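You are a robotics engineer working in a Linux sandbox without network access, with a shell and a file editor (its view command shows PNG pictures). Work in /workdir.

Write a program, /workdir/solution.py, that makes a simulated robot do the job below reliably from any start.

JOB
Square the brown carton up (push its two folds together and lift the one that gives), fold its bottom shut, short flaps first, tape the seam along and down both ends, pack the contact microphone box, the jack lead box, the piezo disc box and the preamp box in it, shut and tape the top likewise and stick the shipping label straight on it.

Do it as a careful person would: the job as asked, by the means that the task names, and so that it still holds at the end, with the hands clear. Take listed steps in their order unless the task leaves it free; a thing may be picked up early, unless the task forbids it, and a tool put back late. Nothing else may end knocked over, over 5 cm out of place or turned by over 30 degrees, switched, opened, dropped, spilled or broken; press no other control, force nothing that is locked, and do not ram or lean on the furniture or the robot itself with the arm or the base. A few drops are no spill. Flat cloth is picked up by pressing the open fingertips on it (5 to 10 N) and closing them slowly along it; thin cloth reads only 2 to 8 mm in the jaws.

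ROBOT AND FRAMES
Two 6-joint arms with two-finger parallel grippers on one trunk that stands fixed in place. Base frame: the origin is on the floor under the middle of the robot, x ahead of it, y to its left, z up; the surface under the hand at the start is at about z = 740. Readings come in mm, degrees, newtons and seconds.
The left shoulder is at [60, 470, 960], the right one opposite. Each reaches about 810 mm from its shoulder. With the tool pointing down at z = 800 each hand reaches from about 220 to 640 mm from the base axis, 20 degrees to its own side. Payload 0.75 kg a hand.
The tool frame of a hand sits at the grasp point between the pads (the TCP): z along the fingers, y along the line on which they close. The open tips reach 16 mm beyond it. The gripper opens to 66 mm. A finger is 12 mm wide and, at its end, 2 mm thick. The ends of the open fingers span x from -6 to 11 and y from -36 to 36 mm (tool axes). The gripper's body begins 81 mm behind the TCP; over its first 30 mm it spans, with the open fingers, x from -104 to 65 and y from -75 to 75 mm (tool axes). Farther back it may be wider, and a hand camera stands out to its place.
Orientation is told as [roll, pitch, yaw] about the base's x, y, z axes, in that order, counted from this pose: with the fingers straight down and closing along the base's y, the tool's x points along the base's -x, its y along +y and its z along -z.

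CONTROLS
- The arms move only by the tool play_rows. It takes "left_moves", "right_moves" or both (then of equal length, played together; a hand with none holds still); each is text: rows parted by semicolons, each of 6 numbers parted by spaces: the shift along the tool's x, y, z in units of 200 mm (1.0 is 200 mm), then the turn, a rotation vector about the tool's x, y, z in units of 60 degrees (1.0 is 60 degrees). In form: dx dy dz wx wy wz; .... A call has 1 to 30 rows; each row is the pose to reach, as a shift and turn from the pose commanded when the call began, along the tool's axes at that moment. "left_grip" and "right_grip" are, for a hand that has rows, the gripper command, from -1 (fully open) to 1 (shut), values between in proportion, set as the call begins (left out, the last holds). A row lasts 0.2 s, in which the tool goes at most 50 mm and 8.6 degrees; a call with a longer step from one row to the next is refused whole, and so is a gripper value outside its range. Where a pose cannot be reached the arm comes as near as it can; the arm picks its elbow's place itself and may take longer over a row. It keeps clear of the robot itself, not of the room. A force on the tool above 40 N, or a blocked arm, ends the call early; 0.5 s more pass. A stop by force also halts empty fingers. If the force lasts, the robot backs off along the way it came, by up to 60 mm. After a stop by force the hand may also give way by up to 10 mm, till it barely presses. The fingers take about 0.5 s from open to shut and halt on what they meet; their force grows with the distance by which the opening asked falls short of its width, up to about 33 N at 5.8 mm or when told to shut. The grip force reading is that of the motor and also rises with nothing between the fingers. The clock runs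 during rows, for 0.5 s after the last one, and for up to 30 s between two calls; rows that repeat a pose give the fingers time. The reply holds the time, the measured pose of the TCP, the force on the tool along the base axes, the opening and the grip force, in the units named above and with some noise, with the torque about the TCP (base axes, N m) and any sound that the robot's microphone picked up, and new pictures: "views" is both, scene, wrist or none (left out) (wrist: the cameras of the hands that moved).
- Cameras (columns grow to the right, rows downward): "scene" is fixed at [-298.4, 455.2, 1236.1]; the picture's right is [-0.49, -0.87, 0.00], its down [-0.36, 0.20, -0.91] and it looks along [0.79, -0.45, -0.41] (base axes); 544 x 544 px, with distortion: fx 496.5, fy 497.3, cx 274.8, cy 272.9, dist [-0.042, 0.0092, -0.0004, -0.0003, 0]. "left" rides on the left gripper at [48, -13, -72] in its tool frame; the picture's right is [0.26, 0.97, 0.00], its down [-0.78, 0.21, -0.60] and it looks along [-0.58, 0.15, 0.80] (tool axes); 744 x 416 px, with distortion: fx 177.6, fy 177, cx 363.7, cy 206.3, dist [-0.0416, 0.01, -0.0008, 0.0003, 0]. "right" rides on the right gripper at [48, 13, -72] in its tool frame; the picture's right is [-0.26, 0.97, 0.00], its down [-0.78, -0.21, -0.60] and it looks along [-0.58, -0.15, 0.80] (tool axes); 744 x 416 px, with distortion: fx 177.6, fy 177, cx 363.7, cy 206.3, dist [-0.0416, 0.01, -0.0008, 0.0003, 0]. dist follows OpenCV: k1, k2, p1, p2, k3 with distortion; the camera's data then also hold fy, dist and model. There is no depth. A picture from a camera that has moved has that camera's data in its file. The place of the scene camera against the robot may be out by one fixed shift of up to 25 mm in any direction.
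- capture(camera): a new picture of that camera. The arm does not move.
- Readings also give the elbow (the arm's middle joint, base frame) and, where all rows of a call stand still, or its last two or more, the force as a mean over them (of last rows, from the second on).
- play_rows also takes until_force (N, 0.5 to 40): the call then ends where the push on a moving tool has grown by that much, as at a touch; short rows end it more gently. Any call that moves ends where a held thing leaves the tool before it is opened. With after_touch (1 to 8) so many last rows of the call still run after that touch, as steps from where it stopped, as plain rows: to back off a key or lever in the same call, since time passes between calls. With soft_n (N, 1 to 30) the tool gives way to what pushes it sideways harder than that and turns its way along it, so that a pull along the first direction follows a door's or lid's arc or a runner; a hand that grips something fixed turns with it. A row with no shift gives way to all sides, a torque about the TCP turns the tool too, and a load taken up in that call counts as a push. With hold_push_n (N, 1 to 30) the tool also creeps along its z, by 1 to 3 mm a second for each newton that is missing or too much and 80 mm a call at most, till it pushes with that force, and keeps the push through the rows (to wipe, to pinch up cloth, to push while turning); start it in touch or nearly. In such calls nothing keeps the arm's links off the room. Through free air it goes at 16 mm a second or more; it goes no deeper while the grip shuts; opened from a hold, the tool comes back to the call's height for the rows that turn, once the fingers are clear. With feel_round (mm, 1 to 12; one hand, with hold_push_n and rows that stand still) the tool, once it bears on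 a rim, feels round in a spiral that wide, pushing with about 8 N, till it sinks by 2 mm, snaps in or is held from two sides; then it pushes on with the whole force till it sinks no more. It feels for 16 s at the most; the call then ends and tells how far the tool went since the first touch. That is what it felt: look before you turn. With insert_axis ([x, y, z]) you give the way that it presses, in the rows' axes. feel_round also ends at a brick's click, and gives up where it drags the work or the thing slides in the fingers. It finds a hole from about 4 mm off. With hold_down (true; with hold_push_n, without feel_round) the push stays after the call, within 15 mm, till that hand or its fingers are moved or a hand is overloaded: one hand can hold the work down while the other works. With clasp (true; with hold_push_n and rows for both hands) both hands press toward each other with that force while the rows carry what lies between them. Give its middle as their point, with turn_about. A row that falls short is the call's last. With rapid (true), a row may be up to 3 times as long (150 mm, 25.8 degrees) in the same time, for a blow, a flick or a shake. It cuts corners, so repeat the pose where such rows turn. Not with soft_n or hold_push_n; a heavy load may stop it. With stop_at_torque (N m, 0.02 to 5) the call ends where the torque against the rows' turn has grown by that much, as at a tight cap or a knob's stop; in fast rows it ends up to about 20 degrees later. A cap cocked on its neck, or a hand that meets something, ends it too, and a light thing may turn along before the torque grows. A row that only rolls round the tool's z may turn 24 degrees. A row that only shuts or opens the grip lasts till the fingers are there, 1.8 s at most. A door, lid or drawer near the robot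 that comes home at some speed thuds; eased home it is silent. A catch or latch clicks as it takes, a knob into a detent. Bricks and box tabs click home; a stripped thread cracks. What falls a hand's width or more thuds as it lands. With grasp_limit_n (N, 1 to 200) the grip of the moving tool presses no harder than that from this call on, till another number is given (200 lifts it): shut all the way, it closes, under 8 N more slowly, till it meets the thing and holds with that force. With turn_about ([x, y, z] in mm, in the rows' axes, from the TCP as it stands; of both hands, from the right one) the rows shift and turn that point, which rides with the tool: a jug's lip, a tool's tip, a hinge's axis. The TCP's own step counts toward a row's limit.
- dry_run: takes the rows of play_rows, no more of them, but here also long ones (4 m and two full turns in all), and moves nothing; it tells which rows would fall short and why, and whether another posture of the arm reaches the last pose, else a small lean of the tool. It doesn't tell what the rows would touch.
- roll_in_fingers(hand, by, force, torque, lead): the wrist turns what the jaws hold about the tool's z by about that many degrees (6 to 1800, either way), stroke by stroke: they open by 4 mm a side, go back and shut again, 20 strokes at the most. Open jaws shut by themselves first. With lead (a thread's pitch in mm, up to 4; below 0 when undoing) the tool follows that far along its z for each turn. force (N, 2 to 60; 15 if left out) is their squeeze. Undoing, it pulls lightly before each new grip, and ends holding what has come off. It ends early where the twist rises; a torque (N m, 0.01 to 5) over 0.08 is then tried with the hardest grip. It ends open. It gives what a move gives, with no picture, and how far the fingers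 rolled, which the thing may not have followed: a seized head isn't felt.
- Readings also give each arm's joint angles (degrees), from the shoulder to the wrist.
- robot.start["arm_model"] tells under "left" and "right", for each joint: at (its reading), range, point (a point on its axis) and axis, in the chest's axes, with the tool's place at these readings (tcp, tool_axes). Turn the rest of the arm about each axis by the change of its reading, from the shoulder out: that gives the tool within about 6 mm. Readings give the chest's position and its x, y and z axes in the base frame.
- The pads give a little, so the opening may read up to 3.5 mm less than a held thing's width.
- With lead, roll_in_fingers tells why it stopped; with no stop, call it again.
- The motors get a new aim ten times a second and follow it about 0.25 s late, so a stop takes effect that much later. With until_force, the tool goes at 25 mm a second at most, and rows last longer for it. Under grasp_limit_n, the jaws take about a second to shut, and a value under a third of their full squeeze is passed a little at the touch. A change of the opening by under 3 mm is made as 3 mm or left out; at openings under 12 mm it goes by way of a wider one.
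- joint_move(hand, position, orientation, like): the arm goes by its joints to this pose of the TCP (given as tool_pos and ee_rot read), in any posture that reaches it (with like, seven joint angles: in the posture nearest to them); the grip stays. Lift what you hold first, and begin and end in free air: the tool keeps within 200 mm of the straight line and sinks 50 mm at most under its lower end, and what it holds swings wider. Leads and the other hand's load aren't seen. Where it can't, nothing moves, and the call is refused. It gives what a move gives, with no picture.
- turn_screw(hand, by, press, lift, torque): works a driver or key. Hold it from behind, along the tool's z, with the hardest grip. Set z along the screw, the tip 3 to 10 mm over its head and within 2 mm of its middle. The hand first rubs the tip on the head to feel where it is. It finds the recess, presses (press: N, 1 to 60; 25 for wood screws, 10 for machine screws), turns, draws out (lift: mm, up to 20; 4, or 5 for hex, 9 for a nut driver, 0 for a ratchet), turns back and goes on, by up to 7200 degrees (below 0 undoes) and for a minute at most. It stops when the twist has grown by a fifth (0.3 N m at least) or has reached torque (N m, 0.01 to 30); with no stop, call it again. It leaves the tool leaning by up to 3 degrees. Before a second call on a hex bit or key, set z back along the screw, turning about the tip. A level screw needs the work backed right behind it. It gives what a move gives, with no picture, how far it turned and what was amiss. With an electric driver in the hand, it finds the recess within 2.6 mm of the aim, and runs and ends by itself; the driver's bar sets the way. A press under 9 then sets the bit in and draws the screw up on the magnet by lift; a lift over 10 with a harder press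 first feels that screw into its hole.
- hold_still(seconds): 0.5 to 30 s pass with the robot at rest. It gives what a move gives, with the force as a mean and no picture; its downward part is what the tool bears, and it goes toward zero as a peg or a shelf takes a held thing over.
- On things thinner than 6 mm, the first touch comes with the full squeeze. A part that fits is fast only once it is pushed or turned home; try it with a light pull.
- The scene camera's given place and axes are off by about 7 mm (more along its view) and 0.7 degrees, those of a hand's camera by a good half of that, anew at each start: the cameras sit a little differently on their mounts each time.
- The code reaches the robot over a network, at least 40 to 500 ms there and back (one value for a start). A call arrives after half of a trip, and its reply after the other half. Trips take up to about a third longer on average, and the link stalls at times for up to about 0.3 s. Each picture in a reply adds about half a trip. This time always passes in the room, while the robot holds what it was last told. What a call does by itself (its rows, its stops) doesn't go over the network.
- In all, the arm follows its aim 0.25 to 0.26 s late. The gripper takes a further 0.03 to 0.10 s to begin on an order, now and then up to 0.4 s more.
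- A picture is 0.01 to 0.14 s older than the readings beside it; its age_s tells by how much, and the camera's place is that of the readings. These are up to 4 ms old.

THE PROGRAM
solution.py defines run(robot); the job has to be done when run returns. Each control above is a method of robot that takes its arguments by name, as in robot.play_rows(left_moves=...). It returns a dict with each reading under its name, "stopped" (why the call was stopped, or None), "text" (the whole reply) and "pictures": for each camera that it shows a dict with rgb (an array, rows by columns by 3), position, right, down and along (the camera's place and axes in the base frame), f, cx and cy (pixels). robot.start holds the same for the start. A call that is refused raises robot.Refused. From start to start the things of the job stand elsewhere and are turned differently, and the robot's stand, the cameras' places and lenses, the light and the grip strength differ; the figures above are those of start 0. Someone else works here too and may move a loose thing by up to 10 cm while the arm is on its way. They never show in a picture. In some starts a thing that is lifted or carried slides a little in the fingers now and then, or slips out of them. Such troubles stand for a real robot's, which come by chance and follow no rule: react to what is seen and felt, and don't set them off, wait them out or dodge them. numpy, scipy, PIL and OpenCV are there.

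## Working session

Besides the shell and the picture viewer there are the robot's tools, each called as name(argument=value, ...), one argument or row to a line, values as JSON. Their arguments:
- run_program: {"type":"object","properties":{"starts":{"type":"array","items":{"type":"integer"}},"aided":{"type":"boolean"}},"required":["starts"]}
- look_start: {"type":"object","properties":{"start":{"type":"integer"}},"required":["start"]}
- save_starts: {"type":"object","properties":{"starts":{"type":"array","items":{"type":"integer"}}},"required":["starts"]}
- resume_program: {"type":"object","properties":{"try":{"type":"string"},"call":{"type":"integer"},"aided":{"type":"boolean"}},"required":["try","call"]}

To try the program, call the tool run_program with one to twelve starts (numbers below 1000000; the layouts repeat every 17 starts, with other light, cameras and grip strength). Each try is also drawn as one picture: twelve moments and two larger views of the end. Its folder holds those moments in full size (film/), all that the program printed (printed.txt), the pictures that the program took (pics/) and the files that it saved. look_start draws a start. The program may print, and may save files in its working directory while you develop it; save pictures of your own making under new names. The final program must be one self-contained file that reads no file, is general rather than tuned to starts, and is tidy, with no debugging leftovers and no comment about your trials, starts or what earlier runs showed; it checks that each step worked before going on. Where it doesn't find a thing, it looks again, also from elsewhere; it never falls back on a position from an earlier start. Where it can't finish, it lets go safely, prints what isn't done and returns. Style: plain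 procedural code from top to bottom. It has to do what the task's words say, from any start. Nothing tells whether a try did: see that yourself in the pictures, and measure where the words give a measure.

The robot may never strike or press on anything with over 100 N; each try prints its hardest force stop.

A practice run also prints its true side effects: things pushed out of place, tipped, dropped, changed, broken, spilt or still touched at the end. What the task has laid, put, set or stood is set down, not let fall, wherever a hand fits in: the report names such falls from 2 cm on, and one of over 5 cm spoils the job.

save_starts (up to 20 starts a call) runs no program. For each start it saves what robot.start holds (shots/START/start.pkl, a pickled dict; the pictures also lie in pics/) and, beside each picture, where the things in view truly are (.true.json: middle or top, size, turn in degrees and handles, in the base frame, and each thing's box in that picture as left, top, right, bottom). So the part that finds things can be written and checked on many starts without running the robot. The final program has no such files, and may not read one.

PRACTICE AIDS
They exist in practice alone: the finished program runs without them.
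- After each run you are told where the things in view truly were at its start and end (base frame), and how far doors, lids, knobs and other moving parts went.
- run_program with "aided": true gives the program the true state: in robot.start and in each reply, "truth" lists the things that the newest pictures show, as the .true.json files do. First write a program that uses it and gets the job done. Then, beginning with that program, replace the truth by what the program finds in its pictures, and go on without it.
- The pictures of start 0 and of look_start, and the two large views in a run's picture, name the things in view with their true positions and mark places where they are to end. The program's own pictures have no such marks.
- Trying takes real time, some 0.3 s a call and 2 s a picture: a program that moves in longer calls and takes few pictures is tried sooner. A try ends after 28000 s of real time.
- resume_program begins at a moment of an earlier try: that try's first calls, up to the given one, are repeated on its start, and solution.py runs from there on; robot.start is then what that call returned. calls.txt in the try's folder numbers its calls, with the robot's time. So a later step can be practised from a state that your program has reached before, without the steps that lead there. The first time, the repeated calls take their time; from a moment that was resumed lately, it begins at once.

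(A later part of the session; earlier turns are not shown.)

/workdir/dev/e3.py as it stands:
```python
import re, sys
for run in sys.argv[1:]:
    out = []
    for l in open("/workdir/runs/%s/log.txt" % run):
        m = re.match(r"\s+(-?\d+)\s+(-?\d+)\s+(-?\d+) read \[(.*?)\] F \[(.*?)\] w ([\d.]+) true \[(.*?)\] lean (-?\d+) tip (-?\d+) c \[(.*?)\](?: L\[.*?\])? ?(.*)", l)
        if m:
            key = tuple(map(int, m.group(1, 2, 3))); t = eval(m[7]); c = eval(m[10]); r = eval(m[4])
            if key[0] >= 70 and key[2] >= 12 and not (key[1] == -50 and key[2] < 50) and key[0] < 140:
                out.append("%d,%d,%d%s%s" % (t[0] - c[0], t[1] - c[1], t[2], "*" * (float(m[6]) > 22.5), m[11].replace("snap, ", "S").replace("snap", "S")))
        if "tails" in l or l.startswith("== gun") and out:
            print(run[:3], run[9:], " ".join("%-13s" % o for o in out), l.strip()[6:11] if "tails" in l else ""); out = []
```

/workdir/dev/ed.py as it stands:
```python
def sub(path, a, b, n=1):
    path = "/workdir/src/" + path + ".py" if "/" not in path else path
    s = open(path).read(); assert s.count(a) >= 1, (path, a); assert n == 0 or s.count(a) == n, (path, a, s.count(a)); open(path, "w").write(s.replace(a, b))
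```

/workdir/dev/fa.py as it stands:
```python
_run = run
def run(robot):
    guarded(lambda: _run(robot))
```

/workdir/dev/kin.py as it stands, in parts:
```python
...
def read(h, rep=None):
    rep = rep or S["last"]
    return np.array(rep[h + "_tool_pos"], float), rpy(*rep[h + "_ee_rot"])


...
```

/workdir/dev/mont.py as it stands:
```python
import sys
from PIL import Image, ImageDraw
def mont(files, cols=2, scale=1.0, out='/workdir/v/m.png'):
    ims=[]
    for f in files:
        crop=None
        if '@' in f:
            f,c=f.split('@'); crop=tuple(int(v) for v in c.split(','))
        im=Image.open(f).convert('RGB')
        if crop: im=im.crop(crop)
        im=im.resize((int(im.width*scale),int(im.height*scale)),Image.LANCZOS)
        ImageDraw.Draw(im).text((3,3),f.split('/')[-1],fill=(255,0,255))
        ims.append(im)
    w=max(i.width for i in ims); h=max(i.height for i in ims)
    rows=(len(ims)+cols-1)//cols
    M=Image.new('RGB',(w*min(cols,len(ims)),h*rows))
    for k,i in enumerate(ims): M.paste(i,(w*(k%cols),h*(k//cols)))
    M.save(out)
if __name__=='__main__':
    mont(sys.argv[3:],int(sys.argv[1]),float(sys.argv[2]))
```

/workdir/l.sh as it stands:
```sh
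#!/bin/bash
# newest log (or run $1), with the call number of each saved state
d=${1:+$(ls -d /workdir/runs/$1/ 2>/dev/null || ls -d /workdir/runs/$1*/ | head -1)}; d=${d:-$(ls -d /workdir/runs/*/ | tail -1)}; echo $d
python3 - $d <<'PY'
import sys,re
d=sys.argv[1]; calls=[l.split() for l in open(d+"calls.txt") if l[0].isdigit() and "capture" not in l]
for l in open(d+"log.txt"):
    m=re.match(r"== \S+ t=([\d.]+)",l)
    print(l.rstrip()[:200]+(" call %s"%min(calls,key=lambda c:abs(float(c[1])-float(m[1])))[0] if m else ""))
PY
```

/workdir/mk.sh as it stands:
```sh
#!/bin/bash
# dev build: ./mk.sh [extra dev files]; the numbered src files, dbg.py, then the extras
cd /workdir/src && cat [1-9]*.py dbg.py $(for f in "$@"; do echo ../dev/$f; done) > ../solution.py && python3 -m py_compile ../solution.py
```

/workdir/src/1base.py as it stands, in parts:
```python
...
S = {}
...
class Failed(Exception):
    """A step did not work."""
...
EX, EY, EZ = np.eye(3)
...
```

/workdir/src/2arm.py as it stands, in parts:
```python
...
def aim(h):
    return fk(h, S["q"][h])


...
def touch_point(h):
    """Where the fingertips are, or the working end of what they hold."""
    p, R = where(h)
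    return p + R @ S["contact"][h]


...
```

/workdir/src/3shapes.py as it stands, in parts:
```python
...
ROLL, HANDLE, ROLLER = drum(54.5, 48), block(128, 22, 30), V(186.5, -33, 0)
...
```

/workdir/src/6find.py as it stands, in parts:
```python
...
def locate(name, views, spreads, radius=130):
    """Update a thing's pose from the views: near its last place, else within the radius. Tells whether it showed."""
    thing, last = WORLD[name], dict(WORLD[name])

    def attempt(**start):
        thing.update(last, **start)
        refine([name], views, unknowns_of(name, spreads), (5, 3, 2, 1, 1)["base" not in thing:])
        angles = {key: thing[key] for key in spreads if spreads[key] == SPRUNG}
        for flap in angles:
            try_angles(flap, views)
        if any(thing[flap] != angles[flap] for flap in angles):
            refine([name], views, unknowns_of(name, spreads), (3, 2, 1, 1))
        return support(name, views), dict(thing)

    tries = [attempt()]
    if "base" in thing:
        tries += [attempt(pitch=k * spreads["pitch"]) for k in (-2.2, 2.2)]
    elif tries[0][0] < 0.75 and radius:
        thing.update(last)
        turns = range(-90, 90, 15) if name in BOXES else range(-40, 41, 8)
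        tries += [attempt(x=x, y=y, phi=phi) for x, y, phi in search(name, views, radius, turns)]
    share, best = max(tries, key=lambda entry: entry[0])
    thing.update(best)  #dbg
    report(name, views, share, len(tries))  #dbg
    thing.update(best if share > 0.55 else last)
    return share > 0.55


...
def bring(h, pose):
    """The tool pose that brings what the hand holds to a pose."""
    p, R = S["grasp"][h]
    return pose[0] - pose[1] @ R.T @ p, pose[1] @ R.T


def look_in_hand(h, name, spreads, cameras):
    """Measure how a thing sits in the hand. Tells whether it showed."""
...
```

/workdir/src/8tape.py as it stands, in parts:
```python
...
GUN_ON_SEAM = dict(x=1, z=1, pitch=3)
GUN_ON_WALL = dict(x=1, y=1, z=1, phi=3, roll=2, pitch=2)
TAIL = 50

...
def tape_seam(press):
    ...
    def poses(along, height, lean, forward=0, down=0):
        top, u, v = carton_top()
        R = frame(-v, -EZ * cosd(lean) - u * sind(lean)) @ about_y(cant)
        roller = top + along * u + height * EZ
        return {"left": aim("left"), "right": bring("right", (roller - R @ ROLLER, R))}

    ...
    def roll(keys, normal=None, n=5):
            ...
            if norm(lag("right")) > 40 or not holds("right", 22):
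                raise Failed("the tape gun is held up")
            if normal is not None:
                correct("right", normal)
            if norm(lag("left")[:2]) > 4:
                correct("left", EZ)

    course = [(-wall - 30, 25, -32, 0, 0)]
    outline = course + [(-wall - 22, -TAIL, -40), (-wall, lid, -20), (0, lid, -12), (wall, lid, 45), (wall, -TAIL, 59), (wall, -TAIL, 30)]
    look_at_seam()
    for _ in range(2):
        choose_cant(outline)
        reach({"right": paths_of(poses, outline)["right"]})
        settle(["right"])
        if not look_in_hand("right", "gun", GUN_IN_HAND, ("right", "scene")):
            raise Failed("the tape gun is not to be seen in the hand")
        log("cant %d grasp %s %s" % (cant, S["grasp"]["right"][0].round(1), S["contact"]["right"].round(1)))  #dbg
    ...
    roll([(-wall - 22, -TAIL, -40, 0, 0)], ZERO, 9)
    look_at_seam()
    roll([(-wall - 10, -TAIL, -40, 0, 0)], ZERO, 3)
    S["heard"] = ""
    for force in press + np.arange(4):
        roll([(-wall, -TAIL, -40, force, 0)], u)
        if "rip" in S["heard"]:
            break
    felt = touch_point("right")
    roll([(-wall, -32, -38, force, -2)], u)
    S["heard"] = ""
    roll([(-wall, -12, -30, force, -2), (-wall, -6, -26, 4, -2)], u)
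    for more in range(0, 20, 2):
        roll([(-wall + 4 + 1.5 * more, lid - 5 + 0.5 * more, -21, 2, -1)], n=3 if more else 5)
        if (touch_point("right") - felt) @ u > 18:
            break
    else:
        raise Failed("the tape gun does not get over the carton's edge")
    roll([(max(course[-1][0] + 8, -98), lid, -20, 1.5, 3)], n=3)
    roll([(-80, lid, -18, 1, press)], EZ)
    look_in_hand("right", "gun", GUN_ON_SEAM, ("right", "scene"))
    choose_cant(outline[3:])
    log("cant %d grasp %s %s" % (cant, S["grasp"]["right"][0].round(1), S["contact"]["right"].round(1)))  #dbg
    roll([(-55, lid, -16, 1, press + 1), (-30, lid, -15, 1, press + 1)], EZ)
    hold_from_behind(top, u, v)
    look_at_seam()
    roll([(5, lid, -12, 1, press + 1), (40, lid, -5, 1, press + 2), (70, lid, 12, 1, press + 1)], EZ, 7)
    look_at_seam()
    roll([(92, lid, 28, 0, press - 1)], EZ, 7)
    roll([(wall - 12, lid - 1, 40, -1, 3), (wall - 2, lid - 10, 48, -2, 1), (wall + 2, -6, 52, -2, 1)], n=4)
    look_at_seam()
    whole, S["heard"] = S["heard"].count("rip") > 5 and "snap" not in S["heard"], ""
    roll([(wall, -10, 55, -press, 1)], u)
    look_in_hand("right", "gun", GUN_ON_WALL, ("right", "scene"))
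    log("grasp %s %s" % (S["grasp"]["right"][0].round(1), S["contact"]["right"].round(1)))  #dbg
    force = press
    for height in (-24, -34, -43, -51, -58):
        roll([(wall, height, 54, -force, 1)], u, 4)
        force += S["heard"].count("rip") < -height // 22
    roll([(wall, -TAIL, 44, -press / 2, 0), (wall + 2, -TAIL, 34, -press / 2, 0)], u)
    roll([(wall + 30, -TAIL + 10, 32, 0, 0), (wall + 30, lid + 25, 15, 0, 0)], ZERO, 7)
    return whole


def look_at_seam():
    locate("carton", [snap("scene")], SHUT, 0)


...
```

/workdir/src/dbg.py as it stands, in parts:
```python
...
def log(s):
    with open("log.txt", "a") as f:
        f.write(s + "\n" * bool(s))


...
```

resume_program(
  try="084_start13",
  call=148,
  aided=true,
)

```text
start 13: the program ran to its end; ended at 439 s after 120 calls; force stops 0; side effects: none; picture: runs/086_start13/film.png
truly, at the start (base frame, mm): brown carton middle [424.0, 85.0, 742.0], turned -90.0 degrees; contact microphone box middle [609.0, 285.0, 767.0], turned 5.0 degrees; brown carton inside top [382.0, 85.0, 818.0], turned -90.0 degrees; jack lead box middle [379.0, 378.0, 765.0], turned 148.0 degrees; piezo disc box middle [323.0, 247.0, 763.0], turned 35.0 degrees; preamp box middle [450.0, 279.0, 766.0], turned 130.0 degrees; shipping label middle [400.0, -435.0, 815.0], turned -88.0 degrees; brown carton back bottom flap middle [338.0, -65.0, 751.0], turned to 0.0 degrees (shut 90.0, open 0.0); brown carton front bottom flap middle [338.0, 85.0, 742.0], turned to 0.0 degrees (shut 90.0, open 0.0); brown carton left bottom flap middle [342.0, 115.0, 748.0], turned to 0.0 degrees (shut 90.0, open 0.0); brown carton back wall middle [425.0, -65.0, 751.0], turned to 178.0 degrees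 (shut 90.0, open 0.0); brown carton left wall middle [424.0, 115.0, 748.0], turned to 2.0 degrees (shut 90.0, open 0.0); order board middle [464.0, 328.0, 744.0], turned -88.0 degrees; brown carton left top flap middle [507.0, 115.0, 748.0], turned to 0.0 degrees (shut 90.0, open 0.0); brown carton back top flap middle [511.0, -65.0, 751.0], turned to 0.0 degrees (shut 90.0, open 0.0); brown carton front top flap middle [511.0, 85.0, 742.0], turned to 0.0 degrees (shut 90.0, open 0.0)
truly, at the end (base frame, mm): brown carton middle [331.0, -106.0, 864.0], turned -37.0 degrees; contact microphone box middle [609.0, 285.0, 767.0], turned 5.0 degrees; brown carton inside top [377.0, -45.0, 906.0], turned -37.0 degrees; jack lead box middle [379.0, 378.0, 765.0], turned 148.0 degrees; piezo disc box middle [323.0, 247.0, 763.0], turned 35.0 degrees; preamp box middle [450.0, 279.0, 766.0], turned 130.0 degrees; shipping label middle [400.0, -435.0, 815.0], turned -88.0 degrees; brown carton left bottom flap middle [321.0, -2.0, 907.0], turned to 92.2 degrees (shut 90.0, open 0.0); brown carton right bottom flap middle [431.0, -85.0, 907.0], turned to 91.7 degrees (shut 90.0, open 0.0); brown carton right wall middle [462.0, -107.0, 864.0], turned to 91.1 degrees (shut 90.0, open 0.0); brown carton left wall middle [290.0, 20.0, 864.0], turned to 91.1 degrees (shut 90.0, open 0.0); brown carton front bottom flap middle [354.0, -76.0, 912.0], turned to 90.3 degrees (shut 90.0, open 0.0); brown carton back bottom flap middle [398.0, -12.0, 912.0], turned to 90.4 degrees (shut 90.0, open 0.0); brown carton right top flap middle [461.0, -107.0, 782.0], turned to 1.1 degrees (shut 90.0, open 0.0); red tape gun middle [436.0, -260.0, 769.0], turned 8.0 degrees; brown carton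 back wall middle [421.0, 19.0, 864.0], turned to 88.9 degrees (shut 90.0, open 0.0)
truly, parts that move: brown carton back bottom flap turns from 90 (shut) to 0 (open) degrees: 0 at the start, -22.2 to 90.4 on the way, 90.4 at the end; brown carton front bottom flap turns from 90 (shut) to 0 (open) degrees: 0 at the start, -1.5 to 90.5 on the way, 90.3 at the end; brown carton left bottom flap turns from 90 (shut) to 0 (open) degrees: 0 at the start, 0 to 152.2 on the way, 92.2 at the end; brown carton back wall turns from 90 (shut) to 0 (open) degrees: 178 at the start, 45 to 178 on the way, 88.9 at the end; brown carton left wall turns from 90 (shut) to 0 (open) degrees: 2 at the start, 2 to 135 on the way, 91.1 at the end; brown carton left top flap turns from 90 (shut) to 0 (open) degrees: 0 at the start, -1.5 to 0 on the way, -1.3 at the end; brown carton back top flap turns from 90 (shut) to 0 (open) degrees: 0 at the start, -1.4 to 4.6 on the way, 0.8 at the end; brown carton front top flap turns from 90 (shut) to 0 (open) degrees: 0 at the start, 0 to 8.5 on the way, 2.1 at the end
the tape gun is held up
```

resume_program(
  try="084_start11",
  call=153,
  aided=true,
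)

```text
start 11: the program ran to its end; ended at 530 s after 119 calls; force stops 0; side effects: none; picture: runs/087_start11/film.png
truly, at the start (base frame, mm): brown carton middle [425.0, -15.0, 742.0], turned -90.0 degrees; contact microphone box middle [569.0, 289.0, 767.0], turned 34.0 degrees; brown carton inside top [382.0, -15.0, 818.0], turned -90.0 degrees; jack lead box middle [399.0, 316.0, 765.0], turned -99.0 degrees; piezo disc box middle [532.0, 164.0, 763.0], turned 10.0 degrees; preamp box middle [399.0, 230.0, 766.0], turned -67.0 degrees; shipping label middle [428.0, -527.0, 815.0], turned -97.0 degrees; brown carton back bottom flap middle [338.0, -165.0, 751.0], turned to 0.0 degrees (shut 90.0, open 0.0); brown carton front bottom flap middle [338.0, -15.0, 742.0], turned to 0.0 degrees (shut 90.0, open 0.0); brown carton back wall middle [425.0, -165.0, 751.0], turned to 178.0 degrees (shut 90.0, open 0.0); brown carton left bottom flap middle [342.0, 15.0, 748.0], turned to 0.0 degrees (shut 90.0, open 0.0); brown carton left wall middle [424.0, 15.0, 748.0], turned to 2.0 degrees (shut 90.0, open 0.0); brown carton back top flap middle [511.0, -165.0, 751.0], turned to 0.0 degrees (shut 90.0, open 0.0); brown carton front top flap middle [511.0, -15.0, 742.0], turned to 0.0 degrees (shut 90.0, open 0.0); brown carton left top flap middle [507.0, 15.0, 748.0], turned to 0.0 degrees (shut 90.0, open 0.0); order board middle [452.0, 249.0, 744.0], turned -81.0 degrees
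truly, at the end (base frame, mm): brown carton middle [331.0, -100.0, 864.0], turned -37.0 degrees; contact microphone box middle [569.0, 289.0, 767.0], turned 34.0 degrees; brown carton inside top [377.0, -39.0, 906.0], turned -37.0 degrees; jack lead box middle [399.0, 316.0, 765.0], turned -99.0 degrees; piezo disc box middle [532.0, 164.0, 763.0], turned 10.0 degrees; preamp box middle [399.0, 230.0, 766.0], turned -67.0 degrees; shipping label middle [428.0, -527.0, 815.0], turned -97.0 degrees; brown carton left bottom flap middle [320.0, 5.0, 908.0], turned to 90.6 degrees (shut 90.0, open 0.0); brown carton left wall middle [289.0, 27.0, 864.0], turned to 92.1 degrees (shut 90.0, open 0.0); brown carton right bottom flap middle [429.0, -79.0, 908.0], turned to 90.1 degrees (shut 90.0, open 0.0); brown carton right wall middle [461.0, -100.0, 864.0], turned to 92.1 degrees (shut 90.0, open 0.0); brown carton back bottom flap middle [396.0, -4.0, 912.0], turned to 90.3 degrees (shut 90.0, open 0.0); brown carton front bottom flap middle [354.0, -70.0, 912.0], turned to 90.2 degrees (shut 90.0, open 0.0); brown carton back wall middle [418.0, 26.0, 864.0], turned to 87.9 degrees (shut 90.0, open 0.0); brown carton left top flap middle [288.0, 27.0, 782.0], turned to -1.2 degrees (shut 90.0, open 0.0); brown carton right top flap middle [460.0, -100.0, 782.0], turned to 1.0 degrees (shut 90.0, open 0.0)
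truly, parts that move: brown carton back bottom flap turns from 90 (shut) to 0 (open) degrees: 0 at the start, -21.8 to 90.3 on the way, 90.3 at the end; brown carton front bottom flap turns from 90 (shut) to 0 (open) degrees: 0 at the start, -1.2 to 90.3 on the way, 90.2 at the end; brown carton back wall turns from 90 (shut) to 0 (open) degrees: 178 at the start, 45 to 178 on the way, 87.9 at the end; brown carton left bottom flap turns from 90 (shut) to 0 (open) degrees: 0 at the start, -0.4 to 151.3 on the way, 90.6 at the end; brown carton left wall turns from 90 (shut) to 0 (open) degrees: 2 at the start, 2 to 135 on the way, 92.1 at the end; brown carton back top flap turns from 90 (shut) to 0 (open) degrees: 0 at the start, -1.3 to 5.4 on the way, 2 at the end; brown carton front top flap turns from 90 (shut) to 0 (open) degrees: 0 at the start, -1.6 to 5.9 on the way, -0.3 at the end; brown carton left top flap turns from 90 (shut) to 0 (open) degrees: 0 at the start, -1.4 to 0 on the way, -1.2 at the end
```

```bash
cd /workdir && for r in 085 086 087; do ./l.sh $r | grep -E "^tilt|whole|tails|FAILED"; ./l.sh $r | sed -n '/   118   4  48/,/ 150 -40/p' | grep -v "see#.*carton" | cut -c1-130 | sed -e 's/F \[[^]]*\] //; s/ L\[[^]]*\]//' | head -14; done; python3 dev/mont.py 1 0.6 runs/085*/ends.jpg runs/086*/ends.jpg runs/087*/ends.jpg
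```

```text
tilt 0 -1 slack 14
whole True
  tails [0.24 0.06]
   118   4  48 read [115,0,0] w 22.0 true [115,-3,1] lean 47 tip 0 c [-3,-1]
   122  -6  52 read [119,0,-10] w 22.0 true [119,-4,-8] lean 52 tip 0 c [-3,-1]
   120 -10  55 read [109,-2,-14] w 22.8 true [116,-2,-22] lean 51 tip -0 c [-3,-4]
  see#17 gun 0.54* [1,1,0] phi -5 tilt 91 || err [1, 2, 0] yaw 34 tilt 90
grasp [ 6.8  0.1 -7.5] [131.4  33.5 131.1]
   120 -24  54 read [107,4,-20] w 22.8 true [117,5,-28] lean 50 tip -1 c [-3,-3]
   120 -34  54 read [106,3,-30] w 22.8 true [116,3,-40] lean 49 tip -1 c [-3,-3]
   120 -43  54 read [103,1,-42] w 23.1 true [118,0,-55] lean 48 tip -0 c [-3,-3] r
   120 -51  54 read [103,0,-52] w 23.1 true [116,-2,-65] lean 48 tip -0 c [-3,-3]
   120 -58  54 read [103,-1,-59] w 23.4 true [117,-3,-72] lean 48 tip 0 c [-3,-3]
   120 -50  44 read [108,-1,-47] w 23.1 true [124,-3,-57] lean 38 tip -0 c [-3,-3]
   122 -50  34 read [111,-3,-49] w 23.1 true [127,-5,-57] lean 28 tip -0 c [-3,-3]
   150 -40  32 read [162,-2,-39] w 23.1 true [178,-3,-44] lean 25 tip -1 c [-3,-3]
tilt 0 -1 slack 15
  FAILED the tape gun is held up
whole False
  tails [-0.    0.12]
   118   4  48 read [101,0,12] w 22.0 true [102,-11,13] lean 52 tip 1 c [2,-11]
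   122  -6  52 read [106,1,8] w 22.3 true [102,-11,13] lean 59 tip 1 c [2,-11]
   120 -10  55 read [82,0,7] w 22.3 true [79,-12,12] lean 63 tip 1 c [2,-10]
  FAILED the tape gun is held up
== taped t=393.1 call 247
laid back t=411.7 | r [405,-280,760] off [-2,-1,1] w 22.0
whole False
  tails [-0.    0.12]
tilt 4 -1 slack 14
whole True
  tails [0.24 0.13]
   118   4  48 read [118,0,-7] w 21.8 true [121,-6,-3] lean 47 tip -1 c [1,-1]
   122  -6  52 read [119,0,-16] w 21.8 true [121,-6,-13] lean 51 tip -0 c [1,-1]
   120 -10  55 read [113,-2,-21] w 22.2 true [120,-9,-22] lean 52 tip -0 c [1,-4]
  see#17 gun 0.50* [-0,1,-1] phi -3 tilt 90 || err [5, 3, -3] yaw 36 tilt 90
grasp [ 3.1 -1.6 -7.8] [150.3  31.7 106.6]
   120 -24  54 read [111,-3,-34] w 22.4 true [122,-11,-39] lean 52 tip 1 c [1,-4]
   120 -34  54 read [109,-1,-41] w 22.6 true [121,-11,-46] lean 51 tip 1 c [1,-4] r
   120 -43  54 read [109,-2,-45] w 22.6 true [120,-7,-51] lean 50 tip 1 c [1,-4]
   120 -51  54 read [108,0,-51] w 22.6 true [119,-7,-56] lean 50 tip 0 c [1,-4]
   120 -58  54 read [108,1,-53] w 22.6 true [120,-7,-58] lean 50 tip -0 c [1,-4]
   120 -50  44 read [107,2,-42] w 22.6 true [122,-7,-45] lean 40 tip -0 c [1,-4]
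   122 -50  34 read [111,0,-46] w 22.6 true [127,-8,-49] lean 30 tip -0 c [1,-3]
   150 -40  32 read [157,0,-38] w 22.6 true [173,-8,-39] lean 26 tip -0 c [1,-3]
```

View /workdir/v/m.png

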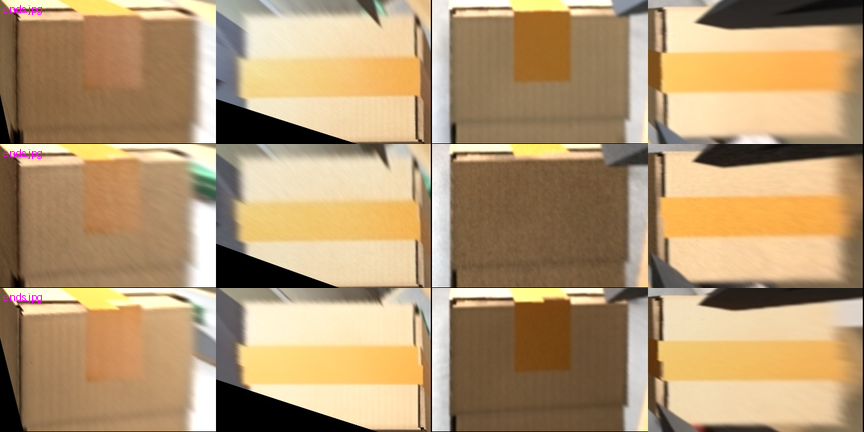

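```bash
cd /workdir && cat > /tmp/e.py <<'EOF'
exec(open("dev/ed.py").read())
sub("8tape", '''    roll([(wall - 12, lid - 1, 40, -1, 3), (wall - 2, lid - 10, 48, -2, 1), (wall + 2, -6, 52, -2, 1)], n=4)
    look_at_seam()
''', '''    felt = touch_point("right")
    roll([(wall - 12, lid - 1, 40, 0, 3)], n=4)
    for more in range(0, 30, 3):
        roll([(wall - 3 + more, -3, 48, -1, 1)], n=3 if more else 5)
        if (felt - touch_point("right"))[2] > 13:
            break
    else:
        raise Failed("the tape gun does not get over the carton's edge")
    roll([(wall + 1, -8, 53, -3, 1)], n=4)
    look_at_seam()
''')
sub("8tape", '''    roll([(wall, -10, 55, -press, 1)], u)
    look_in_hand("right", "gun", GUN_ON_WALL, ("right", "scene"))
    log("grasp %s %s" % (S["grasp"]["right"][0].round(1), S["contact"]["right"].round(1)))  #dbg
    force = press
    for height in (-24, -34, -43, -51, -58):
        roll([(wall, height, 54, -force, 1)], u, 4)
        force += S["heard"].count("rip") < -height // 22
    roll([(wall, -TAIL, 44, -press / 2, 0), (wall + 2, -TAIL, 34, -press / 2, 0)], u)
''', '''    force = press + 1.5
    for height, rips in ((-12, 1), (-22, 1), (-32, 2), (-41, 2), (-TAIL, 2)):
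        roll([(wall, height, 57, -force, 1)], u, 4)
        force += S["heard"].count("rip") < rips
    roll([(wall, -TAIL, 46, -press / 2, 0), (wall + 2, -TAIL, 36, -press / 2, 0)], u)
''')
sub("8tape", "GUN_ON_WALL = dict(x=1, y=1, z=1, phi=3, roll=2, pitch=2)\n", "")
sub("8tape", "height * EZ\n        return {\"left\": aim(\"left\"), \"right\": bring(\"right\", (roller - R @ ROLLER, R))}", "height * EZ - 0.25 * min(forward, 0) * v\n        return {\"left\": aim(\"left\"), \"right\": bring(\"right\", (roller - R @ ROLLER, R))}")
sub("8tape", "(wall, -TAIL, 59), (wall, -TAIL, 30)]", "(wall, -TAIL, 57), (wall, -TAIL, 30)]")
EOF
python3 /tmp/e.py; ./l.sh 084_start13 | sed -n '/== s6/,/== s7/p' | grep -E "see#|put|held|room" | cut -c1-140 | head -24;  ./l.sh 084_start13 | sed -n '/== s9/,$p' | cut -c1-140
```

```text
  see#89 contac 0.92 [611,290,766] phi -82 tilt 2 || err [2, 5, -1] yaw 3 tilt 0
  see#91 contac 0.93 [610,290,766] phi -84 tilt 2 || err [1, 5, -1] yaw 1 tilt 0
held t=537.4 | l [613,295,778] off [3,1,1] F [-10,3,2] w 50.8
  see#93 contac 0.63* [1,1,-1] phi -1 tilt 15 || err [6, 3, -1] yaw 41 tilt 14
  see#95 carton 0.81 [380,-41,790] phi 140 th 89 -51/-4/-54/-2 || [374,-45,790] yaw -41 tilt 90 th 91 b 90/91/90/? t -53/-1/-50/1
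  room l 2 carton6 step 2/3 ball 0 at [326, -56, 859]
put t=562.0 | l [397,-15,790] off [0,-2,5] F [-5,10,2] w 50.8
  see#97 contac 0.57 [405,-15,765] phi -41 tilt 2 || err [6, 4, 0] yaw 1 tilt 0
  see#99 jack l 0.93 [381,381,768] phi -121 tilt 3 || err [2, 3, 3] yaw 1 tilt 0
  see#101 jack l 0.88 [380,382,768] phi -121 tilt 2 || err [1, 4, 3] yaw 1 tilt 0
held t=584.2 | l [377,380,776] off [-2,2,-2] F [-2,1,2] w 49.0
  see#103 jack l 0.87* [-2,-0,-10] phi -1 tilt 16 || err [6, 2, 0] yaw 40 tilt 15
  see#105 carton 0.84 [381,-40,790] phi 139 th 89 -51/-5/-54/-1 || [374,-44,790] yaw -41 tilt 90 th 91 b 90/90/90/? t -53/-1/-50/1
  room l 2 carton0 step 2/3 ball 4 at [388, 18, 865]
put t=604.9 | l [358,-60,791] off [0,-1,1] F [-6,10,2] w 49.0
  see#107 jack l 0.84 [357,-68,764] phi 139 tilt 2 || err [6, 4, 1] yaw 1 tilt 0
  see#109 piezo  0.85 [325,249,764] phi -54 tilt 2 || err [2, 2, 1] yaw 1 tilt 0
  see#111 piezo  0.85 [326,249,764] phi -54 tilt 1 || err [3, 2, 1] yaw 1 tilt 0
held t=629.1 | l [322,253,774] off [-1,0,0] F [0,0,1] w 46.8
  see#113 piezo  0.54* [3,0,-1] phi -0 tilt 12 || err [6, 5, -1] yaw -48 tilt 11
  see#115 carton 0.82 [381,-40,790] phi 140 th 89 -51/-5/-54/-1 || [374,-44,790] yaw -41 tilt 90 th 91 b 90/90/90/? t -53/-1/-50/1
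  room l 10 carton4 step 2/3 ball 4 at [334, 18, 896]
put t=651.4 | l [404,-12,814] off [2,1,1] F [1,-2,2] w 46.8
  see#117 piezo  0.82 [410,-9,798] phi 49 tilt 1 || err [6, 5, 1] yaw 0 tilt 0
== s9 t=965.3 call 599
  see#171 carton 0.86 [383,-41,791] phi 141 th 89 90/92/90/92 || [376,-46,790] yaw -40 tilt 90 phi 140 th 91 b ?/?/?/? t 90/96/90/94
  see#173 label 0.90 [409,-432,815] phi 3 tilt 0 || err [9, 3, 0] yaw 1 tilt 0
turn -40 31
  room r 14 slab step 3/12 ball 9 at [215, -322, 888]
nipped t=989.2 | r [350,-425,822] off [-1,0,2] F [-7,-3,9] w 4.3
   label along -269 across -283 yaw 42 tilt 0 z [815.0, 819.0]
  see#175 label 0.87* [2,4,2] phi 1 tilt 32 || err [6, 3, 2] yaw 41 tilt 39
== label t=1008.4 call 625
  see#177 carton 0.79* [373,-33,791] phi 141 th 83 90/92/90/92 || [376,-46,790] yaw -40 tilt 90 phi 140 th 91 b ?/?/?/? t 90/96/90/94
   label along 24 across -31 yaw 0 tilt 39 z [854.0, 919.0]
   label along 26 across -32 yaw 0 tilt 37 z [840.0, 904.0]
   label along 19 across -32 yaw 1 tilt 19 z [839.0, 876.0]
   label along 17 across -33 yaw 1 tilt 0 z [839.0, 856.0]
   label along 15 across -33 yaw 1 tilt 1 z [839.0, 841.0]
   label along 15 across -33 yaw 1 tilt 1 z [839.0, 841.0]
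   label along 15 across -33 yaw 1 tilt 1 z [839.0, 841.0]
   label along 15 across -33 yaw 1 tilt 1 z [839.0, 841.0]
   label along 16 across -32 yaw 1 tilt 1 z [839.0, 841.0]
   label along 15 across -33 yaw 1 tilt 1 z [839.0, 840.0]
   label along 16 across -32 yaw 1 tilt 1 z [839.0, 840.0]
  see#180 label 0.92 [349,-55,840] phi 142 tilt 0 || err [6, 4, 0] yaw 1 tilt 1
```

```bash
cd /workdir && cat > /tmp/e.py <<'EOF'
exec(open("dev/ed.py").read())
sub("6find", "share, best = max(tries, key=lambda entry: entry[0])", "share, best = max(tries, key=lambda entry: entry[0] + 0.06 * (entry is tries[0]))")
EOF
python3 /tmp/e.py && ./mk.sh fa.py && python3 dev/mock.py 0 2>&1 | tail -3; cat > s.sh <<'EOF'
#!/bin/bash
# one-line digest of each log of a run
cd /workdir
for d in runs/$1*; do r=$(basename $d); echo -n "$r: "; ./l.sh $r | grep -E "^==|tails|FAILED|DROPPED|MOVED|unseen|!!|Error" | grep -v "held thing left the tool; the commanded" | sed -E -e 's/^== ([^ ]*) t=[0-9.]* call ([0-9]*)/\1:\2/; s/^ +//' | cut -c1-110 | tr '\n' ' ' | cut -c1-${2:-700}; echo; done
EOF
chmod +x s.sh
```

```text
The carton is packed, taped and labelled.
mock 0 ok: 365 calls, t=890, cpu 5.8
```

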